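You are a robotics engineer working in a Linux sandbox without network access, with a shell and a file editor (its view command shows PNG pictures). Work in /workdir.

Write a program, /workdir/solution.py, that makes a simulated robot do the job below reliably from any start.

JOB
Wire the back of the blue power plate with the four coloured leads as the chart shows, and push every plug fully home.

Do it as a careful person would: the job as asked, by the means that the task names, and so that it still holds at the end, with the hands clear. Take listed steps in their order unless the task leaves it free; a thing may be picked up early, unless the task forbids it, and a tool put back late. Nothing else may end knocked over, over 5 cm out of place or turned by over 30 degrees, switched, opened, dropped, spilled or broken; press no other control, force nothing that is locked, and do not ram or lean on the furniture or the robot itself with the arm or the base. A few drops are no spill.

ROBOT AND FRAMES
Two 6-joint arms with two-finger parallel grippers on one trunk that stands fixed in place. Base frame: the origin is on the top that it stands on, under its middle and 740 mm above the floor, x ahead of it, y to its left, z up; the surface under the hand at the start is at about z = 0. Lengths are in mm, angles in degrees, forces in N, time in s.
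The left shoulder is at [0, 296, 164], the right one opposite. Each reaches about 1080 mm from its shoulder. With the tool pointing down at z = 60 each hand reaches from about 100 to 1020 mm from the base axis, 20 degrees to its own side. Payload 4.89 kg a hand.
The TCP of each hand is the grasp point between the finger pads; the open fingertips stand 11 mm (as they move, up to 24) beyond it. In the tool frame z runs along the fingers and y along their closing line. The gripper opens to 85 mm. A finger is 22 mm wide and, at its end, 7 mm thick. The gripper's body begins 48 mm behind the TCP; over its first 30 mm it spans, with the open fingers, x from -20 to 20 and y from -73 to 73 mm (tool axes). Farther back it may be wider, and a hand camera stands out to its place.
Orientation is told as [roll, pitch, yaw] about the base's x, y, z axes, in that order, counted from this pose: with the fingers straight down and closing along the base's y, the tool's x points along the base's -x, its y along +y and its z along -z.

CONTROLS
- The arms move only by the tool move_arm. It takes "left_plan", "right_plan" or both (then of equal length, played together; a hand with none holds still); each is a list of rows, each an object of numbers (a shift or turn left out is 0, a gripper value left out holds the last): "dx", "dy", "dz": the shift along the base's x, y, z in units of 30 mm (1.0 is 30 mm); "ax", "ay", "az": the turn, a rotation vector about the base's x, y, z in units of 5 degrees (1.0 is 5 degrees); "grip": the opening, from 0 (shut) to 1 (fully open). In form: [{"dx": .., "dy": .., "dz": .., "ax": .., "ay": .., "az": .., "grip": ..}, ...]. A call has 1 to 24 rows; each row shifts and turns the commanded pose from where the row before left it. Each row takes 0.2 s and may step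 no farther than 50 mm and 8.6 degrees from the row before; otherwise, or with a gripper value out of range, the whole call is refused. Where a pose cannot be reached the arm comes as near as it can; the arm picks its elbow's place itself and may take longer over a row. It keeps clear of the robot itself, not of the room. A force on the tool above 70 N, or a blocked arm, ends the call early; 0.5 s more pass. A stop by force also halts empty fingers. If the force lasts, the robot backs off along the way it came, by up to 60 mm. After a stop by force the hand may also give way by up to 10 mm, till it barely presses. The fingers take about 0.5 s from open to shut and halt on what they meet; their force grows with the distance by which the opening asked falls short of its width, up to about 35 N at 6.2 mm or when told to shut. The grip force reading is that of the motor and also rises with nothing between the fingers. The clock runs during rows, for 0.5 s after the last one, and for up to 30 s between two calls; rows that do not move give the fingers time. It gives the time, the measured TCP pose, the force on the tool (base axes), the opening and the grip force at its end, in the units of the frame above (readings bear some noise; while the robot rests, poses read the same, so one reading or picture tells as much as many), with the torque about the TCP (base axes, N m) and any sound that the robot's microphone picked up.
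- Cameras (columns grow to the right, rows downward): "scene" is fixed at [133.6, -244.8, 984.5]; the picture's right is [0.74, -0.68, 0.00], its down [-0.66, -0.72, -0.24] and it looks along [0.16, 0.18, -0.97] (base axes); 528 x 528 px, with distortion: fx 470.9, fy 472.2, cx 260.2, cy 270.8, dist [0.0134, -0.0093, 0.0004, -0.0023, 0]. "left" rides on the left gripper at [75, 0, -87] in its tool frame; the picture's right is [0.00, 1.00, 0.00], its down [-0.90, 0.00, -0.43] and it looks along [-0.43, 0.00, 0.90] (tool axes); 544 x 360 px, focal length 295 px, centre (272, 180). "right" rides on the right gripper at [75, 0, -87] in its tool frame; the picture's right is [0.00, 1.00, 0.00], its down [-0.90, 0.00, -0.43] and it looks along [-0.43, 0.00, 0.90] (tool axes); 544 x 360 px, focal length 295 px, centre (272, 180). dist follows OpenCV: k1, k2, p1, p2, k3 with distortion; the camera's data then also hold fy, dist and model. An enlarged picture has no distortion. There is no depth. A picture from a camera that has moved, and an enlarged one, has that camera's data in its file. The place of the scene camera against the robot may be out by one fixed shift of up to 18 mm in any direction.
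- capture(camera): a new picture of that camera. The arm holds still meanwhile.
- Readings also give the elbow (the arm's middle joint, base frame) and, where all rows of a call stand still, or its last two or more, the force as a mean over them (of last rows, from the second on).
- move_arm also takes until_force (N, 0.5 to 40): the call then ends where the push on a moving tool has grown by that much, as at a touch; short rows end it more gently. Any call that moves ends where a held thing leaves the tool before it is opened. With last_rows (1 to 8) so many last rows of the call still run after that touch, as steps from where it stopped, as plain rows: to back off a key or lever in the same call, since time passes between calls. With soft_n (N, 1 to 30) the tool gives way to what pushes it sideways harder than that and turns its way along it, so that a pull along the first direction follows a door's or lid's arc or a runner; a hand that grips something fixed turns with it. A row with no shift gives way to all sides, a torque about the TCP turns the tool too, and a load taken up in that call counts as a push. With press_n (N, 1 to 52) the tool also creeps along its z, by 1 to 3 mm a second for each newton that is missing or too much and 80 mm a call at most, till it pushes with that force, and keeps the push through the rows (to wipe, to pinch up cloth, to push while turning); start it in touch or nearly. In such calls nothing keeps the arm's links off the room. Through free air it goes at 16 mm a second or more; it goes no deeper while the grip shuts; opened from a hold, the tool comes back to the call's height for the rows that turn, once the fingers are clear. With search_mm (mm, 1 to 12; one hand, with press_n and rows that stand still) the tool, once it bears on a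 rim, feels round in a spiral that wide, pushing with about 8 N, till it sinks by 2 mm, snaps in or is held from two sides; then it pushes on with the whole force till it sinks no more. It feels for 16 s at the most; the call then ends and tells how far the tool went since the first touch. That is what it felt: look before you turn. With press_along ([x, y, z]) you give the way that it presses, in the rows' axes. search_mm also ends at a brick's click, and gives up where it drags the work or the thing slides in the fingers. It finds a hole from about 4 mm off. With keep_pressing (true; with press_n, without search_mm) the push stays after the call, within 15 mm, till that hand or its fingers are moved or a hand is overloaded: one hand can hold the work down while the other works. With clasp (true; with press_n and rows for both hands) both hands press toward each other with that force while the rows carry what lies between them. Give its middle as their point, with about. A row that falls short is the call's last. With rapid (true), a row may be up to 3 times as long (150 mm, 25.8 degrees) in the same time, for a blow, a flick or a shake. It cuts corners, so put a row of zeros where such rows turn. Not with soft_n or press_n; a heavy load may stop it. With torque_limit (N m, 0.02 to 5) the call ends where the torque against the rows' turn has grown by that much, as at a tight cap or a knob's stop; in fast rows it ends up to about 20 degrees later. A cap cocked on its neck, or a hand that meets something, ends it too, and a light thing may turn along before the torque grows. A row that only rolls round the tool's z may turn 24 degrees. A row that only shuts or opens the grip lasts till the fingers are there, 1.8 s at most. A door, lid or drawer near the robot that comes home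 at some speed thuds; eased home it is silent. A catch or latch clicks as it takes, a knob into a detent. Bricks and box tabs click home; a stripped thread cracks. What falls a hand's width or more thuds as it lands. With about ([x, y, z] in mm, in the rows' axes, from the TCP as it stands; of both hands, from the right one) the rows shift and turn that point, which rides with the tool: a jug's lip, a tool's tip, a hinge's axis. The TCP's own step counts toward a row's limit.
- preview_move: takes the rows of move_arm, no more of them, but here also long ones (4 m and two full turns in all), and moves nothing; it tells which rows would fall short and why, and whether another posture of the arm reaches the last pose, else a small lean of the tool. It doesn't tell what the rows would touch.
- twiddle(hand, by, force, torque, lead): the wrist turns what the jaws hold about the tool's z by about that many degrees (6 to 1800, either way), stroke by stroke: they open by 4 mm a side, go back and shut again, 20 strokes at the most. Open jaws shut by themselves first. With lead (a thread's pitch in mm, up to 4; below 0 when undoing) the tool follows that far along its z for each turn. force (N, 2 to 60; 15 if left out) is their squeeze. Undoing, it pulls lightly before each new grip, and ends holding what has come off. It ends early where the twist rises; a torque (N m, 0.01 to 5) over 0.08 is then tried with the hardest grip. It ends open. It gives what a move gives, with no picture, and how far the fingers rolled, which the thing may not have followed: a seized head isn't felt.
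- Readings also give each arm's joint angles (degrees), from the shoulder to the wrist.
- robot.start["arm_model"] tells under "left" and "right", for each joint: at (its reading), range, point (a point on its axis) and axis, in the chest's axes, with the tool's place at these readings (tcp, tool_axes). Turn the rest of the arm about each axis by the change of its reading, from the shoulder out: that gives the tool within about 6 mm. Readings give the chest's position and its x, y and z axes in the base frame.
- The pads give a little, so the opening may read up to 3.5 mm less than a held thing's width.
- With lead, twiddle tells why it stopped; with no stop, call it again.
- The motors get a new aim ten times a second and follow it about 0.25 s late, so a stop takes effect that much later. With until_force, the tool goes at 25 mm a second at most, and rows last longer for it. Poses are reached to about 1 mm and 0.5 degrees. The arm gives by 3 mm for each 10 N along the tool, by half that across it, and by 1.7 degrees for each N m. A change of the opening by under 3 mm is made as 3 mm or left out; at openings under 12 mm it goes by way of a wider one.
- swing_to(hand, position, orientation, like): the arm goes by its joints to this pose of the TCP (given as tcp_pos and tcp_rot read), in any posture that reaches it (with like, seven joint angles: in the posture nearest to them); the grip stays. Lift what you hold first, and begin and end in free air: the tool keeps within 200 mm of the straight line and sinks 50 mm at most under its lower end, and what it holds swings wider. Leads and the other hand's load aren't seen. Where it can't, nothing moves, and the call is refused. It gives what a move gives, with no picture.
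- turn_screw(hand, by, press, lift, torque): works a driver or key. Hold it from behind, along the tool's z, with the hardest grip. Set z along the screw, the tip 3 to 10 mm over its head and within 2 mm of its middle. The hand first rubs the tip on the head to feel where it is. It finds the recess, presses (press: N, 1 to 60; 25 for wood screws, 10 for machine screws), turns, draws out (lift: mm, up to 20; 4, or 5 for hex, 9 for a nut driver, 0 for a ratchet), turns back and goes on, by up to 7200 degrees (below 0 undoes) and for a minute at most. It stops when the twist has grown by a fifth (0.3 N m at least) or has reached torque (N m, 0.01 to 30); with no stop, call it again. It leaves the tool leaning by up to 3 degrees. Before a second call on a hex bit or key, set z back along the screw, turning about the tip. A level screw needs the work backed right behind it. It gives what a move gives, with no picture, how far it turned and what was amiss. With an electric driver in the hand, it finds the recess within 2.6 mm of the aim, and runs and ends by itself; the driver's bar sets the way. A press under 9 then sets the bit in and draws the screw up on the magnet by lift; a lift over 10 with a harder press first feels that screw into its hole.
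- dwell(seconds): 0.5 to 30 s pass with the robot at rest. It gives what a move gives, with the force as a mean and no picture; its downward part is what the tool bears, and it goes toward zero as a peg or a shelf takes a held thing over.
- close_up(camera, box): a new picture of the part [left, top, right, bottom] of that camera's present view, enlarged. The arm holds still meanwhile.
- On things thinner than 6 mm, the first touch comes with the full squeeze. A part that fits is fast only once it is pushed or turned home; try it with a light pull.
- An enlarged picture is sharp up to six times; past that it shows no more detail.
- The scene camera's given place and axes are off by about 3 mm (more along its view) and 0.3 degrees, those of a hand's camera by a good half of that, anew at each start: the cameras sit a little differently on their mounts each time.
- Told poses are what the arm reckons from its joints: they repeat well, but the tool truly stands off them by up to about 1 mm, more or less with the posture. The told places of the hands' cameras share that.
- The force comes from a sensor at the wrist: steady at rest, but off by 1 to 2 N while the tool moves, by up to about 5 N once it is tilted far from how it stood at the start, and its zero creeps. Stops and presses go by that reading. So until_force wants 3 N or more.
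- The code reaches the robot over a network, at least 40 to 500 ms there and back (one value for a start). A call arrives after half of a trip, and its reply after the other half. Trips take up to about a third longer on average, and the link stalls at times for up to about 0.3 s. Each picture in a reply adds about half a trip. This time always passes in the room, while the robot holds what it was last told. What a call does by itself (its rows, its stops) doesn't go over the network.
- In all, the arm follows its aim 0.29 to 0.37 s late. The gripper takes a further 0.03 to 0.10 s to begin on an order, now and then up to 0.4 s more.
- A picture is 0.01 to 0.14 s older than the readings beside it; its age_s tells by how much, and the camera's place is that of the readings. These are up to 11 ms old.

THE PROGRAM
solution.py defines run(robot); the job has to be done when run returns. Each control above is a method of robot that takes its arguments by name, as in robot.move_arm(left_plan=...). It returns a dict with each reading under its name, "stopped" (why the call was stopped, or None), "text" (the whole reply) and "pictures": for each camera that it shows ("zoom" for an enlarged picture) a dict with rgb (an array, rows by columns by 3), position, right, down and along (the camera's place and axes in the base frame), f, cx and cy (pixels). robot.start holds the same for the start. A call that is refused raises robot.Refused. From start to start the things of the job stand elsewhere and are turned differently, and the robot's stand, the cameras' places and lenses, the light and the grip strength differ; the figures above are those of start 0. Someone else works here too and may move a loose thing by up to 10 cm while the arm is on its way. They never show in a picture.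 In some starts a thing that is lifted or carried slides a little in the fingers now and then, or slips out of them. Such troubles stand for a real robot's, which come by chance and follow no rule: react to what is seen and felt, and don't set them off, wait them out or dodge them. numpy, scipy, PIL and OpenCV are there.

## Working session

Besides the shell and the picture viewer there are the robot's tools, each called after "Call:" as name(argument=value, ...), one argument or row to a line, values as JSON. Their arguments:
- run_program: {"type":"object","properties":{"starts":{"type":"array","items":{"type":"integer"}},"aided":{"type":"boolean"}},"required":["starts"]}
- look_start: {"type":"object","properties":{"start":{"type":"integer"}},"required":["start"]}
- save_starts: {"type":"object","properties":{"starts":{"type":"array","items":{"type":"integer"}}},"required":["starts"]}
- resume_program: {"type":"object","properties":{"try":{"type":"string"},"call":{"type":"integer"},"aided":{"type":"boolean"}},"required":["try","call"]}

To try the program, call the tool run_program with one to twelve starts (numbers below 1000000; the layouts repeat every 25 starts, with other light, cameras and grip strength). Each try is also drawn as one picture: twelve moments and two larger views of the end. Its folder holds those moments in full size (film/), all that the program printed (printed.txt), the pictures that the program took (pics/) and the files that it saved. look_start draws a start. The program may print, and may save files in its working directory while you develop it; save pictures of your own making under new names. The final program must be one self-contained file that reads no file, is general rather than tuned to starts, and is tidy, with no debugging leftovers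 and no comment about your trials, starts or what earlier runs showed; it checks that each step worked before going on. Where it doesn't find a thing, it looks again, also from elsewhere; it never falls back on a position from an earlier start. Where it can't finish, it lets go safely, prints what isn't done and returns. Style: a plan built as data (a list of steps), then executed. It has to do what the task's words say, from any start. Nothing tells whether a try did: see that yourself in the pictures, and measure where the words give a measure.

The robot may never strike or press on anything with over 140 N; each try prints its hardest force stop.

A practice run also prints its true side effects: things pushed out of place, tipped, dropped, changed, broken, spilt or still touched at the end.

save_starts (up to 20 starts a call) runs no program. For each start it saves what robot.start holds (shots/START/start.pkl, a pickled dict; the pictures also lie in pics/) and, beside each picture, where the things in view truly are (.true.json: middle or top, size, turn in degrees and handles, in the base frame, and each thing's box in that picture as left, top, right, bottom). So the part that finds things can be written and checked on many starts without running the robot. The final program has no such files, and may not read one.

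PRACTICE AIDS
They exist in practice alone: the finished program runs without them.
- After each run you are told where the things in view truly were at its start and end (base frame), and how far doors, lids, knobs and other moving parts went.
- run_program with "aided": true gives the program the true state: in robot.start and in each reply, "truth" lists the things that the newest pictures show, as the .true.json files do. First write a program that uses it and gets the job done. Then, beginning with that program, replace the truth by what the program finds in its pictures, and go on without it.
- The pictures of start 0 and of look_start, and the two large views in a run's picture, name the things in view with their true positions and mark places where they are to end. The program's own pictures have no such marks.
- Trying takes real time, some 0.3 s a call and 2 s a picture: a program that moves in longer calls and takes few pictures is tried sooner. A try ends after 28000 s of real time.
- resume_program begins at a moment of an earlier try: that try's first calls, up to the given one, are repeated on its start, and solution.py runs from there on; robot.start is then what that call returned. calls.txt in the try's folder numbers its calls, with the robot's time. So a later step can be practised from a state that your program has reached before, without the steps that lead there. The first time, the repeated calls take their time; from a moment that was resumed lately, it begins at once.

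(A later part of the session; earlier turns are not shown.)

```bash
cd /workdir/dev; mkdir -p old/v26; cp m*_*.py old/v26; python3 lg.py 026_start159 | grep -A9 "RED1" | cut -c1-380 | head -14; echo; python3 lg.py 026_start155 | grep -A20 "RED1" | cut -c1-520
```

```text
c555 RED1: ex138:0.72(-127,-91,5) ex141:0.70(-282,8,5) {L p4.7 [-282 9] cord19 t11 m3.8 [-150 0] s15} <c608 rce': 7 22.3  3 : changed> o1.6 held145:0.74[-2,0,1,-1,-14,-11] P(40,100) s15 inletL75 ins(-2,2,3)S pr-0.3(+5.1) 
c652 RED2: ex161:0.75(21,127,7) {L p1.5 [-41 99] TUG0 t8 LAY} o1.6 !c708 laid left [-80. 100. 40.] 1.2 
c710 RED2: ex176:0.72(-30,112,6) !c757 the fingers cannot get at the lead 
c757 RED2: ex191:0.71(-30,111,6) !c802 the fingers cannot get at the lead 
c802 RED2: ex206:0.73(-30,111,6) !c847 the fingers cannot get at the lead 
c847 RED2: ex221:0.72(-30,111,6) !c892 the fingers cannot get at the lead  pr-0.5  ex236:0.73(-30,111,6) !c942 the fingers cannot get at the lead  ex251:0.74(-30,111,6) !c987 the fingers cannot get at the lead  ex266:0.75(-30,111,6) !c1032 the fingers cannot get at the lead 
c1032 GREEN1: ex281:0.69(-80,-228,5) ex284:0.70(-253,-194,6) {R p1.8 [-80 -228] PIN23 t7 m2.6 [-150 0] s0} o4.0 P(-180,70) s0 socketE105 ins(1,-2,2)S pr0.6 
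c1122 GREEN2: ex302:0.59(-158,104,7)~ ex305:0.77(-158,104,8)~ {L p7.7 [-158 105] cord23 t34 m6.3 [-100 110] s0} o1.2 held309:0.78[-2,1,4,-9,21,-9] s15 inletE120 ins(1,0,0)S pr-0.4  pr-0.3  pr-0.8 
c1229 LOOK THE PLATE OVER:  pr-0.5  pr-0.6  pr-0.5  pr-0.7 
c1258 RED2: ex328:0.73(-30,111,6) !c1303 the fingers cannot get at the lead 

c520 RED1: ex132:0.67(-293,-37,5) ex135:0.78(-259,-43,5) {L p6.6 [-259 -44] cord31 t5 o14 m3.9 [-100 110] s0} o2.0 held139:0.55[11,22,-1,-46,-6,-123] held142:0.80[6,6,-18,112,49,102] held145:0.72[8,8,-14,48,-50,-2] P(40,130) s-15 inletL90 U149/3:r0.51 !c631 unwind 90.0 U153/3:r0.40 !c646 sweep 50 0 1 U157/3:r0.39 !c659 unwind 30.0 ins(-3,1,2)S pr-0.3(+2.2) 
c682 RED2: ex173:0.72(-25,77,11)~ {R p7.3 [-25 78] cord-24 t34 m4.9 [0 110] s30} o1.5 held177:0.68[-2,0,-3,0,-169,-24] <c740 rce': 9 1.5  12 : changed> !c743 laid right [20. 130. 40.] 1.5 !c745 the lead is caught 
c745 RED2: ex189:0.84(4,144,9)~ {R p8.3 [4 145] cord23 t10 m3.1 [0 110] s15} o1.5 held193:0.75[33,7,-14,28,-8,56] held196:0.72[12,-2,-8,-161,-31,-1] s15 switchIN105 ins(-2,-3,2)S pr0.5  pr0.4(+2.8) !seen203:0.78,z-0.1  pr0.5 
c861 GREEN1: ex215:0.76(-278,-79,5) ex218:0.81(-269,54,5) {R p5.1 [-269 55] PIN22 t15 o14 m3.4 [-100 110] s0} o4.0 bp222:0.85[2,0,1,2,0,-1] P(-120,130) s0o12.5 socketE75 ins(0,0,2)S pr0.4 
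c953 GREEN2: ex236:0.73(-110,166,5) {R p5.8 [-110 166] PIN22 t15 o14 m4.5 [-100 110] s0} o4.0 bp240:0.77[3,-1,1,1,-2,-1] held240:0.78[2,-2,4,1,0,0] s0 inletE45 ins(1,-1,-0)S pr0.3  pr0.1  pr0.1 
c1049 LOOK THE PLATE OVER:  pr-0.0(+2.9) !seen250:0.69,z-0.5  pr-0.0  pr-0.0  pr0.3  <c1092  0.0  2 : passed its limit at 70 N (the readings are from after the stop)> pr0.3(+2.2) !seen253:0.78,z0.7  pr0.4 
c1106 LOOK THE PLATE OVER: 
c1115 DRAW THE HANDS CLEAR:
```

```bash
cd /workdir/dev; wc -l m*.py; cat d2.py; cat rp.py; ls ../runs | tail -15
```

```text
   158 m1_geom.py
    66 m2_arm.py
   103 m3_view.py
   193 m4_plug.py
   372 m5_hand.py
    82 m6_plate.py
   244 m7_survey.py
    93 m80_rig.py
   191 m81_plan.py
   196 m85_bench.py
   262 m87_choose.py
   408 m90_job.py
    13 mv.py
  2381 total
from rp import *
J=replay(sys.argv[1],int(sys.argv[2])); colour=sys.argv[3]
J.survey(); J.inspect_plate(); plugs=J.loose_plugs(colour)
pickle.dump((J.spots,J.cords,J.room.bench,[(p.colour,p.frame,p.shown) for p in plugs]),open('/tmp/d2.pkl','wb'))
for p in plugs:
    for k in J.pinches_of(colour,J.stretches_by(p,65),p,True):
        J.mind_plugs(but=p.position)
        held=once_pinched(inverse(k.tcp)@p.frame); t=time.time()
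        print(k.hand.name,round(k.price,1),k.tcp[:3,3],[(round(float(g.price),1),len(J.seats_for(k.hand.partner,g,colour))) for g in itertools.islice(fitting_grips(held),4)],
           J.plan_meeting(k.hand,k.tcp,held,colour,J.spin_at_rest(colour,p.frame) or 0) is not None, J.plan_laying(k.hand,k.tcp,colour,J.leash(colour,k.tcp,p)) is not None,time.time()-t)
mapimg(J,pts=[p.position for p in plugs])
"""replay(r,c): job whose looks return the stored views of the step starting at call c"""
import load
from load import *
from d1 import mapimg
def replay(r,c):
    J=getjob(r,c); ks=[]; on=False
    for l in open(rundir(r)+'/log.txt'):
        m=re.match(r' *[\d.]+ c(\d+) w\d+ +(.*)',l)
        if not m: continue
        if m[2].startswith('STEP'):
            if on and int(m[1])>c: break
            on=int(m[1])==c
        if on and m[2].startswith('view'): ks.append(int(m[2].split()[1]))
    it=iter(ks)
    def look(hands,point,span,cost,width=None):
        k=next(it,None)
        if k is None: print('no more views'); return None
        v=getview(r,k); q=v.project(point)
        if not (0<q[0]<v.rgb.shape[1] and 0<q[1]<v.rgb.shape[0]): print('view',k,'off',q)
        return v
    J.rig.look=look
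    return J
023_start141
024_start141
025_start141
026_start152
026_start153
026_start155
026_start156
026_start157
026_start159
026_start160
026_start161
026_start162
026_start166
026_start167
026_start191
```

```bash
cd /workdir/dev; cat m90_job.py
```

```text
# ---------------------------------------------------------------- the job

Step = namedtuple("Step", "title action arguments tries vital", defaults=((), 2, False))


class Job(Planner):
    """The steps that change the bench. A step raises Setback if it did not work."""

    def __init__(self, robot):
        super().__init__(robot)
        self.confirmed = set()      # terminals whose plugs were found to be home since a lead was last handled

    def find_pinch(self, colour):
        """Look closely at a lead and choose where to take hold of it: (plug, pinch, meeting). Failing a plug, any of its cord will do."""
        choice = self.choose_pinch(self.loose_plugs(colour))
        if choice is not None:
            return choice
        place = self.handy_place(colour)
        views = [] if place is None else self.rig.look_around(self.hands, place, 240, 160)
        if len(views) > 1:
            self.note_cords(views, place, 80)
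            for pinch in sorted(self.pinches_of(colour, self.stretches_near(colour, place)), key=lambda pinch: pinch.price):
                if self.plan_laying(pinch.hand, pinch.tcp, colour, self.leash(colour, pinch.tcp, None)):
                    return None, pinch, None
        raise Setback("the fingers cannot get at the lead")

    def take(self, pinch, plug):
        """Close the fingers on a cord, after a last look at its plug from close by."""
        _, hand, tcp, opening = pinch
        self.attempts.append(pinch)
        self.confirmed.clear()
        self.mind_plugs(but=plug and plug.position)
        if not (self.rig.travel(hand, tcp @ pose(-STANDOFF * UP), opening) and hand.can_reach([tcp])):
            raise Setback("the hand cannot get to the lead")
        if plug is not None:
            view = hand.picture(plug.position, 75)
            seen = track_plug([view], plug.colour, plug.frame, (0.5, 150.0))
            shift, ray = seen.position - plug.position, unit(plug.position - view.camera[:3, 3])
            trace_plug("before grip", seen, [view], self.plate, plug.frame)  #D
            if seen.score < 0.5 * plug.score or np.linalg.norm(shift) > 4:
                raise Setback("the plug is not where it was")
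            tcp = shifted(tcp, (shift - ray * shift[2] / ray[2]) * 0.7)
        hand.follow([tcp @ pose(-14 * UP)], 0.4)
        hand.creep(tcp, 7)
        hand.grip(0)
        note("pinched", hand.tcp[:3, 3] - tcp[:3, 3], hand.opening)  #D
        if not hand.holding:
            self.let_go(hand)
            raise Setback("the fingers did not close on the cord")

    def carry(self, hand, colour, path):
        """Move what a hand holds of a lead along a path. If the lead is caught, the hand goes back."""
        start = hand.aim
        if not self.rig.make_room(hand):
            raise Setback("the other hand is in the way")
        spots, self.cords[colour], self.spots[colour] = self.spots[colour], np.zeros((0, 3)), []
        self.mind_plugs()
        arrived = hand.follow(path, 0.7, until_force=9)
        if not hand.holding:
            raise Setback("the lead slipped out of the fingers")
        if not arrived:
            steps = [start] + subdivide([start] + path, 15, 5)
            here = np.argmin([distance(apply(step, 100 * BALL), apply(hand.aim, 100 * BALL)) for step in steps])
            hand.follow(steps[here::-1], 0.7)
            self.spots[colour] = spots
            self.caught.add(colour)
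            if self.anchor(colour) is None:
                self.work_free(hand, colour)
            raise Setback("the lead is caught")

    def work_free(self, hand, colour):
        """Tug gently from side to side at a loose lead that is caught at the plate, till it follows both ways."""
        u, v, _ = apply(inverse(self.plate), hand.aim[:3, 3])
        side = np.copysign(1, v)
        snag, followed = apply(self.plate, (np.clip(u, -80, 80), 52 * side, 20)), 0
        for slant in TUG_SLANTS:
            goal = self.plan_tug(hand, colour, snag, turn(slant * UP) @ self.plate[:3, 1] * side)
            if goal is not None and hand.holding and followed < 2:
                followed = followed + 1 if hand.follow([raised(hand.aim, 120), goal], 0.7, until_force=11) else 0
                note("tug", slant, followed, apply(inverse(self.plate), hand.aim[:3, 3]).round(), apply(inverse(self.plate), goal[:3, 3]).round())  #D
                slack = shifted(hand.aim, 25 * unit(snag - hand.aim[:3, 3]))
                if not followed and self.room.passable(hand, [hand.aim, slack], PLUG_WIDTH):
                    hand.follow([slack], 0.5)

    def way_back(self, hand):
        """The pose to which a hand can draw back along its fingers."""
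        ways = [hand.aim @ pose(-back * UP) for back in (2 * STANDOFF, STANDOFF, 25)]
        return next((way for way in ways if self.room.passable(hand, [ways[-1], way], RELEASE_OPENING, 0)), ways[-1])

    def let_go(self, hand):
        hand.grip(max(RELEASE_OPENING, hand.opening + 5))
        hand.follow([self.way_back(hand)], 0.4)

    def lay_down(self, hand, colour, leash):
        """Put whatever a hand holds of a lead on the bench, or as low as it gets, and let go."""
        self.rig.make_room(hand)
        with self.room.standing(hand.partner, hand.partner.aim, hand.partner.opening):
            path = self.plan_laying(hand, hand.aim, colour, leash) if hand.holding else None
            if path is not None:
                with contextlib.suppress(Setback):
                    self.carry(hand, colour, path)
            lower = [shifted(hand.aim, -drop * UP) for drop in range(0, 200, 5)]
            clear = list(itertools.takewhile(lambda tcp: self.room.strain(hand, shifted(tcp, -12 * UP), RELEASE_OPENING) < np.inf, lower))
            if hand.holding and len(clear) > 2:
                hand.follow(clear[-1:], 0.5, until_force=5)
            self.laid.append(hand.aim[:3, 3])
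            note("laid", hand.name, apply(inverse(self.plate), hand.aim[:3, 3]).round(), hand.opening)  #D
            self.let_go(hand)

    def see_held(self, giver, colour, expected):
        """The pose of the plug that a giver holds out."""
        point = expected[:3, 3]

        def blocked(ray):
            return 7 * ramp(gap_to_hand(giver.aim, CORD_WIDTH, point + np.outer(np.arange(-160, 160, 4), ray)), 9, -4)

        views = [self.rig.picture(giver, point, 80)] if apply(inverse(giver.aim), point)[0] > 0 else []
        if views and held_by_pin(inverse(giver.aim) @ expected) and abs(giver.opening - CORD_WIDTH) < 0.5:
            plug = track_plug(views, colour, expected, (0.5, 100.0))
            trace_plug("by pin", plug, views, self.plate, expected, expected)  #D
            if plug.score > 0.6 and distance(plug.position, point) < 3 and np.linalg.norm(turn_between(expected, plug.frame)) < 10:
                return expected
        views = self.rig.look_around([giver.partner], point, 230, 110, views, blocked)
        if len(views) < 2:
            raise Setback("the plug that is held out cannot be viewed")
        plug = track_plug(views, colour, expected)
        if plug.score < 0.72:
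            plug = max(filter(None, [plug, fit_plug(views, colour, point, views)]), key=lambda fit: fit.score)
        trace_plug("held", plug, views, self.plate, expected, expected)  #D
        if plug.score < 0.5:
            raise Setback("the plug that is held out is not in sight")
        return plug.frame

    def receive(self, taker, colour, frame, spin):
        """Close a taker's fingers on the plug that its partner holds out. Returns the grip and the delivery, or None."""
        giver, room = taker.partner, self.room
        for grip in fitting_grips(inverse(giver.tcp) @ frame):
            tcp = frame @ grip.tool
            far = tcp @ pose(-2 * STANDOFF * UP)
            if room.strain(taker, tcp, GRIP_OPENING, 0) == np.inf or not room.passable(taker, [tcp, far], GRIP_OPENING, 0):
                continue
            with room.standing(giver, room.rests[giver], OPEN):
                delivery = self.plan_delivery(taker, tcp, grip, colour, spin)
            with room.standing(taker, tcp, PLUG_WIDTH):
                free_to_go = delivery and any(room.routes(giver, self.way_back(giver), room.rests[giver], OPEN))
            if free_to_go and self.rig.travel(taker, far, GRIP_OPENING) and taker.can_reach([tcp]):
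                arrived = taker.follow([tcp @ pose(-25 * UP)], 0.5) and taker.creep(tcp, 6)
                if arrived and abs(taker.grip(0) - PLUG_WIDTH) < 1.3:
                    note("received", round(bearing(grip.tool[:, 2])), taker.opening)  #D
                    return grip, delivery
                note("MISSED", arrived, taker.opening)  #D
                self.let_go(taker)
                break
        return None

    def hand_over(self, giver, colour, meeting):
        """Pass the plug by which a giver has pinched the cord to its partner. Returns the grip and the delivery."""
        for _ in range(3):
            self.carry(giver, colour, meeting.path)
            with self.room.standing(giver, giver.aim, CORD_WIDTH):
                frame = self.see_held(giver, colour, meeting.frame)
                spin = meeting.spin + wrap(spin_in_hand(giver.aim, frame) - spin_in_hand(giver.aim, meeting.frame))
                received = self.receive(giver.partner, colour, frame, spin)
            if received:
                with self.room.standing(giver.partner, giver.partner.aim, PLUG_WIDTH):
                    self.let_go(giver)
                return received
            meeting = self.plan_meeting(giver, giver.aim, inverse(giver.aim) @ frame, colour, spin)
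            if meeting is None:
                break
        raise Setback("the plug cannot be handed over")

    def true_grip(self, hand, grip, colour):
        """The grip as a picture of the held plug shows it."""
        expected = hand.tcp @ inverse(grip.tool)
        view = hand.picture(expected[:3, 3], 60)
        plug = track_plug([view], colour, expected, (0.5, 5000.0))
        trace_plug("in hand", plug, [view], self.plate, expected, hand.tcp)  #D
        return grip._replace(tool=inverse(plug.frame) @ hand.tcp) if plug.score > 0.45 else grip

    def cord_in_way(self, hand, grip, seat):
        """The cord under the plug that a hand holds just over its seat: (colour, shift from the hole); or None."""
        hole = apply(seat, (BODY[0] - 3, 0, 0))

        def blocked(ray):
            return 9 * ramp(gap_to_hand(hand.aim, PLUG_WIDTH, hole - np.outer(np.arange(30, 200, 4), ray)), 12, -2)

        views = [self.rig.picture(hand, hole, 60)]
        with self.room.standing(hand, hand.aim, PLUG_WIDTH):
            views = self.rig.look_around([hand.partner], hole, 260, 60, views, blocked)
        if not self.rig.make_room(hand):
            raise Setback("the other hand is in the way")
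        score, colour, shift = cord_under(views, seat, hand.tcp @ inverse(grip.tool))
        trace_under(views, seat, hand.tcp @ inverse(grip.tool), (score, colour, shift))  #D
        return (colour, shift * (1, 1, 0)) if score > 0.2 else None

    def sweep(self, hand, cord, sense):
        """With the pin of a held plug, brush a cord at this shift from the hole outward (sense 1) or across the hole (-1)."""
        here = hand.aim
        for length, slant in sorted(itertools.product((50, 35, 25, 16), range(-60, 61, 20)), key=lambda way: abs(way[1]) / 3 - way[0]):
            way = sense * heading(bearing(cord) + slant)
            start = cord - 8 * way
            path = [shifted(here, step) for step in (12 * UP, start + 12 * UP, start, start + length * way, 0 * UP)]
            if self.room.passable(hand, path, PLUG_WIDTH):
                note("sweep", length, slant, sense)  #D
                if not hand.follow([step for step in path for _ in range(2)], 0.15, until_force=7):
                    hand.follow([shifted(hand.aim, 12 * UP), shifted(here, 12 * UP)], 0.3)
                return

    def unwind(self, hand, grip, terminal, seat, cord):
        """Lift a held plug off its own cord, turn its boot to that side and come in again. Returns the seat for that turn."""
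        sense = np.copysign(1, np.cross(seat[:3, 1], cord)[2])
        for angle in (90, 60, 30, -45, 0):
            turned = turned_about(seat, seat[:3, 3], turn(sense * angle * UP))
            end, out = shifted(turned @ grip.tool, HOVER * UP), 35 * turned[:3, 1]
            path = [shifted(hand.aim, 55 * UP), shifted(end, out + 40 * UP), shifted(end, out), end]
            aimed_well = angle == 0 or crowding(terminal, bearing((inverse(self.plate) @ turned)[:, 1]), self.seated) < 2.5
            if (aimed_well and self.room.passable(hand, [hand.aim] + path, PLUG_WIDTH)
                    and self.room.strain(hand, turned @ grip.tool, RELEASE_OPENING) < np.inf):
                note("unwind", sense * angle)  #D
                if not hand.follow(path, 0.5, until_force=9):
                    raise Setback("the lead is caught")
                return turned
        return seat

    def line_up(self, hand, grip, colour, terminal, seat):
        """Bring a held plug's pin just over its terminal, with no cord under the plug. Returns the seat and the tool's pose there."""
        for remedy in REMEDIES + [None]:
            seen = self.true_grip(hand, grip, colour)
            if self.room.strain(hand, shifted(seat @ seen.tool, 4 * UP), PLUG_WIDTH) == np.inf:
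                seen = grip
            tcp = seat @ seen.tool
            if hand.aim[2, 3] > tcp[2, 3] + SKIM + 6:
                hand.follow([shifted(tcp, HOVER * UP)], 0.4)
            hand.creep(shifted(tcp, SKIM * UP), 5)
            obstacle = self.cord_in_way(hand, seen, seat)
            if obstacle is None or remedy is None:
                break
            if remedy == "unwind" and obstacle[0] == colour:
                seat = self.unwind(hand, seen, terminal, seat, obstacle[1])
            else:
                self.sweep(hand, obstacle[1], -1 if remedy == "sweep across" else 1)
        return seat, tcp

    def insert(self, hand, grip, colour, terminal, seat):
        """Feel a held plug into a terminal and push till it holds there. Returns the plug's pose."""
        for reach in (5, 9):
            seat, tcp = self.line_up(hand, grip, colour, terminal, seat)
            felt = hand.press(20, search_mm=reach)
            if "sank" in felt and "snap" not in felt:
                hand.press(28)
            proud = hand.tcp[2, 3] - tcp[2, 3]
            note("inserted", hand.tcp[:3, 3] - tcp[:3, 3], "snap" in felt, "sank" in felt or None)  #D
            if "snap" in felt or ("sank" in felt and -7 < proud < 7.5):
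                return seat
            hand.follow([shifted(hand.aim, (HOVER - proud) * UP)], 0.3)
            hand.aim = hand.tcp
        raise Setback("the plug does not go in")

    def push_on(self, terminal):
        """Push on the back of a plug with shut fingers. Returns how proud it stood at the first touch and under the push."""
        seat = self.seated[terminal]
        top, cords = seat[:3, 3] + (BODY[0] + finger_reach(0)) * UP, self.cords_of(WIRING, self.seated.values())

        def surcharge(hand, tcp):
            price = self.room.strain(hand, shifted(tcp, 2.5 * UP), 0)
            if price == np.inf or next(self.room.exits(hand, shifted(tcp, 30 * UP), 0), None) is None:
                return np.inf
            return price + abs(hand.arm.joints(tcp)[5] - hand.joints[5]) / 100

        poses = [(price, pose(top, turn(yaw * UP) @ TOOL_DOWN) @ pose(shift)) for yaw in range(0, 360, 30) for price, shift in PUSH_SHIFTS]
        options = [(price + 2 * cord_price(tcp, 0, cords) + 3 * self.rig.resting(hand), hand, tcp) for price, tcp in poses for hand in self.hands]
        for _, hand, tcp in itertools.islice(by_price(options, surcharge, 0.5), 8):
            if self.rig.travel(hand, shifted(tcp, 30 * UP), 0):
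                heights = [-np.inf] * 2
                if not hand.creep(shifted(tcp, -4 * UP), 5):
                    heights[0] = hand.tcp[2, 3] - tcp[2, 3]
                    hand.press(46)
                    heights[1] = hand.tcp[2, 3] - tcp[2, 3]
                hand.send([{"dz": 1}] * 2 + [{"dz": 0}])
                hand.aim = hand.tcp
                note("pressed", terminal, *heights)  #D
                return heights
        raise Setback("no hand can get to the terminal")

    def press_home(self, terminal):
        """Push a plug home. Returns whether it felt firm and at the right height."""
        self.mind_plugs()
        touched, pushed = self.push_on(terminal)
        if pushed < -3:
            del self.seated[terminal]
            raise Setback("the plug is not in its terminal")
        return pushed < 1.6 and touched - pushed < 0.9

    def unplug(self, terminal):
        """Draw a plug just out of its terminal. Returns the hand that holds it and its grip."""
        seat, cords = self.seated[terminal], self.cords_of(WIRING, self.seated.values())
        self.mind_plugs(but=seat[:3, 3])

        def surcharge(hand, grip):
            tcp = seat @ grip.tool
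            return (max(self.room.strain(hand, place, RELEASE_OPENING) for place in (shifted(tcp, -2 * UP), tcp @ pose(-STANDOFF * UP)))
                    + cord_price(tcp, RELEASE_OPENING, cords))

        for _, hand, grip in itertools.islice(by_price([(grip.price, hand, grip) for hand in self.hands for grip in GRIPS], surcharge), 6):
            tcp = seat @ grip.tool
            if self.rig.travel(hand, tcp @ pose(-STANDOFF * UP), RELEASE_OPENING):
                if hand.creep(shifted(tcp, 2 * UP), 8) and abs(hand.grip(0) - PLUG_WIDTH) < 1.3:
                    del self.seated[terminal]
                    self.confirmed.clear()
                    hand.follow([shifted(tcp, SKIM * UP)], 0.03)
                    return hand, grip
                self.let_go(hand)
        raise Setback("a plug that is not home cannot be drawn out")

    def seat_plug(self, hand, grip, colour, terminal, seat, path=()):
        """Bring the plug that a hand holds along a path and into its terminal, let go and push it home."""
        try:
            if path:
                self.carry(hand, colour, path)
            self.seated[terminal] = self.insert(hand, grip, colour, terminal, seat)
        except Setback:
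            self.lay_down(hand, colour, np.inf if self.anchor(colour) is None else lead_length(colour) - 55)
            raise
        self.let_go(hand)
        self.press_home(terminal)

    def plug_in(self, colour):
        """Take up a loose plug of a lead and put it home in its terminal."""
        plug, pinch, meeting = self.find_pinch(colour)
        trace_choice((plug, pinch, meeting), self.plate)  #D
        self.take(pinch, plug)
        try:
            if meeting is None:
                raise Setback("the lead could only be laid in a handier place")
            grip, (seat, path) = self.hand_over(pinch.hand, colour, meeting)
        except Setback:
            self.lay_down(pinch.hand, colour, self.leash(colour, pinch.tcp, plug))
            raise
        note("deliver", seat.terminal, round(bearing((inverse(self.plate) @ seat.frame)[:, 1])))  #D
        self.attempts, self.laid = [], []
        self.seat_plug(pinch.hand.partner, grip, colour, seat.terminal, seat.frame, path)

    def connect(self, colour, count):
        """See to it that this many plugs of a lead are in their terminals."""
        for _ in range(len(self.free_terminals(colour)) + count - 2):
            self.survey()
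            self.inspect_plate()
            other = self.lead_in_way(colour)
            self.plug_in(other or colour)
            if other:
                raise Setback(f"the {other} lead lay on the terminal")

    def confirm(self, colour, terminal):
        """Make sure by feel, or else by sight, that a plug is home. One that stands proud is drawn out and put in again."""
        if terminal not in self.seated:
            self.connect(colour, 2)
        if not (terminal in self.confirmed or self.press_home(terminal) or self.looks_home(colour, terminal)):
            seat = self.seated[terminal]
            self.seat_plug(*self.unplug(terminal), colour, terminal, seat)
            raise Setback("the plug stood proud")
        self.confirmed.add(terminal)

    def finish(self):
        self.mind_plugs()
        if not all([self.rig.make_room(hand) for hand in self.hands]):
            raise Setback("a hand is not clear")

    def plan(self):
        """The steps of the job. The wiring comes round again for any plug that was missed or has come out."""
        prepare = ([Step("raise the arms", self.rig.clear_start), Step("find the plate", self.locate_plate, vital=True)]
                   + [Step(f"calibrate the {hand.name} hand", self.calibrate_hand, (hand,), 3, True) for hand in self.hands]
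                   + [Step("map the bench", self.map_bench, vital=True)])
        wire = []
        for colour, terminals in WIRING.items():
            wire += [Step(f"connect plug {count} of the {colour} lead", self.connect, (colour, count), 5) for count in (1, 2)]
            wire += [Step(f"push home the plug of {name}", self.confirm, (colour, name), 3) for name in terminals]
        check = [Step("look the plate over", self.inspect_plate)]
        return prepare + wire + 2 * (check + wire)


def attempt(step):
    """Try a step as often as it allows. Returns why it did not work, or None."""
    for _ in range(step.tries):
        trace_step(step)  #D
        try:
            return step.action(*step.arguments)
        except Setback as setback:
            note("SETBACK", setback)  #D
            reason = setback
    return reason


def run(robot):
    job, outcomes = Job(robot), {}
    _state["job"] = job  #D
    for step in job.plan():
        if skip_step(job, step): continue  #D
        outcomes[step.title] = attempt(step)
        if step.vital and outcomes[step.title]:
            outcomes["wire the plate"] = "it could not be begun"
            break
    outcomes["draw the hands clear"] = attempt(Step("draw the hands clear", job.finish))
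    for title, reason in outcomes.items():
        if reason:
            print(f"Not done: {title} ({reason}).")
```

```bash
cd /workdir/dev; cat m87_choose.py
```

```text
# ---------------------------------------------------------------- choosing what to do

class Planner(Bench):
    """Weighs the ways to handle a lead, and moves nothing."""

    def __init__(self, robot):
        super().__init__(robot)
        self.attempts = []          # the pinches that were tried for the plug in work
        self.laid = []              # where that plug has been laid down so far
        self.caught = set()         # the leads that have been caught on something

    def next_terminals(self, colour):
        """Where a lead's next plug may go. A terminal that one arm hardly reaches comes first, while the lead is loose."""
        spans = {name: max(distance(apply(self.plate, TERMINALS[name]), hand.arm.base) for hand in self.hands)
                 for name in self.free_terminals(colour)}
        return [max(spans, key=spans.get)] if max(spans.values()) > 900 else list(spans)

    def leash(self, colour, tcp, plug):
        """How far from its seated plug a lead may be carried if it is pinched at this pose."""
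        anchor = self.anchor(colour)
        if anchor is None:
            return np.inf
        rest = 0 if plug is None else lead_length(colour) - 30 - 1.3 * distance(apply(tcp, 20 * UP), plug.position)
        return max(rest, distance(apply(tcp, 20 * UP), anchor[:3, 3]))

    def spin_at_rest(self, colour, frame):
        anchor = self.anchor(colour)
        return None if anchor is None else easy_spin(frame, anchor)

    def stretches_by(self, plug, length):
        """A plug's pin, and pieces of its cord up to this far from the plug."""
        own, pin = self.cords_of([plug.colour], [plug.frame]), apply(plug.frame, PIN_LINE)
        line = trace_cord(own, plug.frame, length)
        own = np.vstack([own, line[cdist(line, own).min(axis=1, initial=99) > 3]])
        return [Stretch(0, pin, (8, 9.5, 5, 2), 5.5, own)] + [
            cord_stretch(2.5 + k / 6, line[k:k + 8], np.vstack([own, pin[::2]])) for k in range(1, len(line) - 7, 2)]

    def stretches_near(self, colour, place):
        """Pieces of a lead's cord around a place."""
        own, stretches = self.cords_of([colour], self.seated.values()), []
        for point in own[np.linalg.norm(own - place, axis=1) < 70]:
            near = own[np.linalg.norm(own - point, axis=1) < 12]
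            middle = near.mean(axis=0)
            _, spread, axes = np.linalg.svd((near - middle) / np.sqrt(len(near)))
            if len(near) > 4 and spread[0] > 5 and spread[1] < 1.6 and all(distance(middle, other.line[4]) > 12 for other in stretches):
                stretches.append(cord_stretch(distance(point, place) / 30, middle + np.outer(np.linspace(-10, 10, 8), axes[0]), own))
        return stretches

    def pinches_of(self, colour, stretches, plug=None, to_pass_on=False):
        self.mind_plugs(but=plug and plug.position)
        others = self.other_cords(colour)
        body = np.zeros((0, 3)) if plug is None else apply(plug.frame, PLUG_CORE)

        def cost(tcp, opening):
            if depths_in_hand(tcp, opening, body)[0].max(initial=-9) > -1:
                return np.inf
            repeats = sum(1 + (np.trace(pinch.tcp[:3, :3].T @ tcp[:3, :3]) > 2.7) for pinch in self.attempts
                          if distance(apply(pinch.tcp, 20 * UP), apply(tcp, 20 * UP)) < 15)
            return 2 * cord_price(tcp, opening, others) + cord_price(tcp, opening, body) + 1.2 * repeats

        return list_pinches(self.room, self.hands, stretches, cost, plug if to_pass_on else None)

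    def seats_for(self, hand, grip, colour):
        """The seats that a hand can bring a plug to with this grip, the best first."""
        cords = self.other_cords(colour)

        def surcharge(_, seat):
            tcp = seat @ grip.tool
            return (max(self.room.strain(hand, place, RELEASE_OPENING) for place in (shifted(tcp, -2 * UP), tcp @ pose(-STANDOFF * UP)))
                    + 0.7 * cord_price(tcp, RELEASE_OPENING, cords))

        options = [(price, terminal, seat) for terminal in self.next_terminals(colour)
                   for price, seat in list_seats(self.plate, terminal, self.seated)]
        return [Seat(price, terminal, seat, hand.arm.yaw(seat @ grip.tool), self.spin_at_rest(colour, seat))
                for price, terminal, seat in by_price(options, surcharge)]

    def meeting_spots(self, colour, origin):
        """Places where a plug may change hands: (price, place). A loose lead hangs free there."""
        anchor, terminal, spots = self.anchor(colour), self.next_terminals(colour)[0], []
        for u, v in itertools.product(range(-300, 201, 50), (-150, -110, -55, 0, 55, 110)):
            spot = apply(self.plate, (u, v, lead_length(colour) + HANGING if anchor is None else 150))
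            cramp = sum(4 * ramp(distance(spot[:2], hand.arm.base[:2]), 300, 200) for hand in self.hands)
            if anchor is None:
                spots.append((cramp + distance(spot[:2], (420, 0)) / 200 + distance(spot, origin) / 300 + self.room.height(spot) / 40, spot))
            elif distance(spot, anchor[:3, 3]) < lead_length(colour) - 50:
                way = distance(spot, origin) + distance((u, v, 150), TERMINALS[terminal])
                spots.append((cramp + way / 150 + max(0, 110 - v * cord_side(terminal)) / 70, spot))
        chosen = []
        for price, spot in by_price(spots):
            if all(distance(spot, other) > (130 if anchor is None else 70) for _, other in chosen):
                chosen.append((price, spot))
        return chosen[:10]

    def plan_meeting(self, giver, start, held, colour, spin):
        """The best way for a giver at this pose to hold out a plug that sits like this in its hand; or None."""
        taker, frame, room, options = giver.partner, start @ held, self.room, []
        spots, yaw = self.meeting_spots(colour, frame[:3, 3]), giver.arm.yaw(start)
        for grip in itertools.islice(fitting_grips(held), 4):
            seats = self.seats_for(taker, grip, colour)
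            options += [(grip.price + seat.price + price + extra, grip, pose(spot, rotation @ frame[:3, :3]), seats)
                        for seat in seats[:1] for price, rotation in meeting_turns(start, frame @ grip.tool) for extra, spot in spots]

        def surcharge(grip, goal, seats):
            giving, taking = goal @ inverse(held), goal @ grip.tool
            price = np.inf if taker.arm.joints(taking) is None else room.strain(giver, giving, RELEASE_OPENING)
            if price < np.inf:
                with room.standing(giver, giving, CORD_WIDTH):
                    for back in (0, 2 * STANDOFF):
                        price += 0 if price == np.inf else room.strain(taker, taking @ pose(-back * UP), GRIP_OPENING, 0) / 2
            if price < np.inf:
                swing, onset = giver.arm.yaw(giving) - yaw, taker.arm.yaw(taking)
                price += (min(seat.price + turning_price(seat, onset, spin + swing) for seat in seats) - seats[0].price
                          + abs(swing) / 300 + room.strain(giver, giving @ pose(-2 * STANDOFF * UP), RELEASE_OPENING) / 2)
            return price

        for price, grip, goal, _ in itertools.islice(by_price(options, surcharge, 1.0), 12):
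            path = carry_path(room, giver, start, goal @ inverse(held), CORD_WIDTH, self.lifts(colour, start[:3, 3]))
            if path is not None:
                return Meeting(price, grip, goal, spin + giver.arm.yaw(path[-1]) - yaw, path)
        return None

    def lifts(self, colour, place):
        """Detours that peel a loose lead off the bench from this place. One that has been caught is drawn out lengthwise."""
        length = lead_length(colour)
        if self.anchor(colour) is not None or place[2] > length:
            return [[]]
        far = max([place, *self.spots[colour]], key=lambda spot: distance(spot, place))
        parts = (-0.7, -0.5, -0.3, 0) if colour in self.caught else (0.9, 0.5, 0)
        return [[(*(place + part * (far - place))[:2], z) for z in (0.75 * length, length + HANGING)] for part in parts] + [[]]

    def free_spots(self, colour, cost):
        """Places on the bench where a plug can be laid and taken up again, the best first. cost(places) rates their use."""
        spots = apply(self.plate, lattice(range(-280, 341, 20), range(-230, 181, 15), [6]).reshape(-1, 3))
        room_around = self.room.height(spots, ndimage.distance_transform_edt(self.room.ground < 3) * self.room.CELL)
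        prices = (cost(spots) + 3 * ramp(room_around, 65, 25)
                  + 3 * ramp(cdist(spots, self.other_cords(colour)).min(axis=1, initial=99), 55, 10))
        for place in self.laid:
            prices += 2 * ramp(np.linalg.norm(spots - place, axis=1), 80, 30)
        givers = [taker.partner for taker in self.hands
                  if any(self.seats_for(taker, grip, colour) for grip in GRIPS if grip.price == 0)] or self.hands

        def access(spot):
            prices = [min(8, *(lean / 20 + sum(self.room.strain(giver, pose(spot + z * UP, leaning(giver, spot, lean, yaw)), 22) for z in (30, 140))
                               for lean in (0, 25) for yaw in (0, 120, 240))) for giver in givers]
            return min(prices) + max(prices) / 8

        return (spot for _, spot in by_price(zip(prices[room_around > 24], spots[room_around > 24]), access))

    def paying_out(self, hand, start, end, colour, way):
        """A path on which a hand carries a loose lead hanging free, sets its far plug down that way, and pays it out to this pose."""
        length = lead_length(colour)

        def cost(spots):
            offsets = (spots - end[:3, 3]) * (1, 1, 0)
            spans = np.linalg.norm(offsets, axis=1)
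            return np.abs(spans - 0.7 * length) / 45 + np.maximum(0, spans + 40 - length) / 6 + 5 * (1 - unit(offsets) @ way)

        for spot in itertools.islice(self.free_spots(colour, cost), 80):
            for axes in (end[:3, :3], upright(end)[:3, :3]):
                descent = [pose([*spot[:2], z], axes) for z in (length + HANGING, length - 20)] + [shifted(end, 25 * UP), end]
                if self.room.strain(hand, descent[1], PLUG_WIDTH) < np.inf and self.room.passable(hand, descent[::-1], PLUG_WIDTH):
                    path = carry_path(self.room, hand, start, descent[0], PLUG_WIDTH, self.lifts(colour, start[:3, 3]))
                    if path is not None:
                        note("park", apply(inverse(self.plate), spot).round())  #D
                        return path + descent[1:]
        return carry_path(self.room, hand, start, end, PLUG_WIDTH)

    def plan_delivery(self, taker, start, grip, colour, spin):
        """The best seat for a plug that a taker at this pose holds, and the path to just over it; or None."""
        yaw, anchor = taker.arm.yaw(start), self.anchor(colour)
        for seat in sorted(self.seats_for(taker, grip, colour), key=lambda seat: seat.price + turning_price(seat, yaw, spin))[:8]:
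            end, side = shifted(seat.frame @ grip.tool, HOVER * UP), cord_side(seat.terminal)
            if anchor is None:
                slack = apply(self.plate, (np.mean([TERMINALS[name][0] for name in WIRING[colour]]), 150 * side, 0))
                path = self.paying_out(taker, start, end, colour, heading(bearing(slack - end[:3, 3])))
            else:
                aside = [apply(self.plate, (TERMINALS[seat.terminal][0], side * v, 115)) for v in (150, 115, 80)]
                detours = [[point] for point in aside if distance(point, anchor[:3, 3]) < lead_length(colour) - 45]
                path = carry_path(self.room, taker, start, end, PLUG_WIDTH, detours + [[]])
            if path is not None:
                if anchor is not None: note("twist", round(spin + seat.yaw - yaw - seat.spin))  #D
                return seat, path
        return None

    def plan_laying(self, hand, start, colour, leash):
        """A path on which a hand at this pose lays what it holds of a lead where it can be taken well; or None."""
        anchor, yaw = self.anchor(colour), hand.arm.yaw(start)
        centre = (self.plate if anchor is None else anchor)[:3, 3]

        def cost(spots):
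            spans = np.linalg.norm(spots - centre, axis=1)
            prices = np.abs(spans - min(leash, 180)) / 60 + np.linalg.norm(spots - start[:3, 3], axis=1) / 250
            astray = ramp(apply(inverse(self.plate), spots)[:, 1] * cord_side(WIRING[colour][0]), 60, -60)
            return np.where(spans < leash, prices + (0 if anchor is None else 4) * astray, np.inf)

        def ends_at(spot):
            wanted = yaw + wrap(bearing(spot - centre) - bearing(start[:3, 3] - centre))
            ends = [pose(spot + (finger_reach(0) + 10) * UP, turn(swing * UP) @ upright(start)[:3, :3]) for swing in range(0, 360, 45)]
            ends = [end for end in ends if self.room.strain(hand, end, RELEASE_OPENING) < np.inf]
            return sorted(ends, key=lambda end: abs(hand.arm.yaw(end) - wanted))[:2]

        for end in itertools.islice(itertools.chain.from_iterable(map(ends_at, self.free_spots(colour, cost))), 60):
            inward = np.copysign(1, (centre - end[:3, 3]) @ self.plate[:3, 0]) * self.plate[:3, 0]
            path = (self.paying_out(hand, start, end, colour, inward) if anchor is None
                    else carry_path(self.room, hand, start, end, PLUG_WIDTH))
            if path is not None:
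                return path
        return None

    def plan_tug(self, hand, colour, snag, way):
        """The lowest pose to which a hand can pull a lead this way from a snag, with its tail clear of the clutter; or None."""
        for rise, extra, swing in itertools.product(range(30, 81, 10), (90, 45, 0), (0, 30, -30, 60, -60)):
            run, height = (lead_length(colour) + extra) * heading(rise)[:2]
            goal = pose(snag + run * way + height * UP, turn(swing * UP) @ upright(hand.aim)[:3, :3])
            below = goal[:3, 3] + lattice(range(-30, 31, 15), range(-30, 31, 15), [0]).reshape(-1, 3)
            x, y, _ = apply(inverse(self.chart), below).T
            bare = (self.room.height(below) < 20) | ((np.abs(x) < CHART_HALF_WIDTH + 25) & (y > -30))
            if bare.all() and self.room.passable(hand, [hand.aim, raised(hand.aim, 120), goal], PLUG_WIDTH):
                return goal
        return None

    def lead_in_way(self, colour):
        """Another lead whose loose plug lies where this lead's next plug has to go; or None."""
        if any(self.seats_for(hand, grip, colour) for hand in self.hands for grip in GRIPS if grip.price == 0):
            return None
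        holes = [apply(self.plate, TERMINALS[name]) for name in self.next_terminals(colour)]
        return next((other for other, spots in self.spots.items() for spot in spots[:len(self.free_terminals(other))]
                     if other != colour and any(distance(spot, hole) < 40 for hole in holes)), None)

    def choose_pinch(self, plugs):
        """The best way to go on with one of these plugs: (plug, pinch, meeting), or None. With no meeting it is first laid elsewhere."""
        options = [(pinch.price + 4 * ramp(plug.score, 0.75, 0.5), plug, pinch)
                   for plug in plugs for pinch in self.pinches_of(plug.colour, self.stretches_by(plug, 65), plug, True)]
        best, choice = 35, None
        for price, plug, pinch in by_price(options):
            if price + 3 < best:
                self.mind_plugs(but=plug.position)
                meeting = self.plan_meeting(pinch.hand, pinch.tcp, once_pinched(inverse(pinch.tcp) @ plug.frame), plug.colour,
                                            self.spin_at_rest(plug.colour, plug.frame) or 0)
                if meeting is not None and price + meeting.price < best:
                    best, choice = price + meeting.price, (plug, pinch, meeting)
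        if choice is None or choice[1].price > 7.5 + 2 * len(self.laid):
            for price, plug, pinch in by_price((pinch.price, plug, pinch) for plug in plugs
                                               for pinch in self.pinches_of(plug.colour, self.stretches_by(plug, 120), plug)):
                self.mind_plugs(but=plug.position)
                if ((choice is None or price < choice[1].price - 2)
                        and self.plan_laying(pinch.hand, pinch.tcp, plug.colour, self.leash(plug.colour, pinch.tcp, plug))):
                    return plug, pinch, None
        return choice

    def handy_place(self, colour):
        """A point on a lead's cord that lies in the open, and far from its seated plug; or None."""
        own, anchor = self.cords_of([colour], self.seated.values()), self.anchor(colour)
        spans = np.linalg.norm(own - (self.plate if anchor is None else anchor)[:3, 3], axis=1)
        prices = 6 * ramp(spans, 300, 400) if anchor is None else 4 * ramp(spans, 160, 40) + 9 * (spans > lead_length(colour))
        prices += 3 * ramp(np.sum(cdist(own, own) < 60, axis=1), 35, 10)
        prices += sum(self.room.height(own + 20 * heading(angle)) > own[:, 2] for angle in range(0, 360, 60))
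        for pinch in self.attempts:
            prices += 2 * ramp(np.linalg.norm(own - pinch.tcp[:3, 3], axis=1), 80, 30)
        return own[prices.argmin()] if len(own) else None
```

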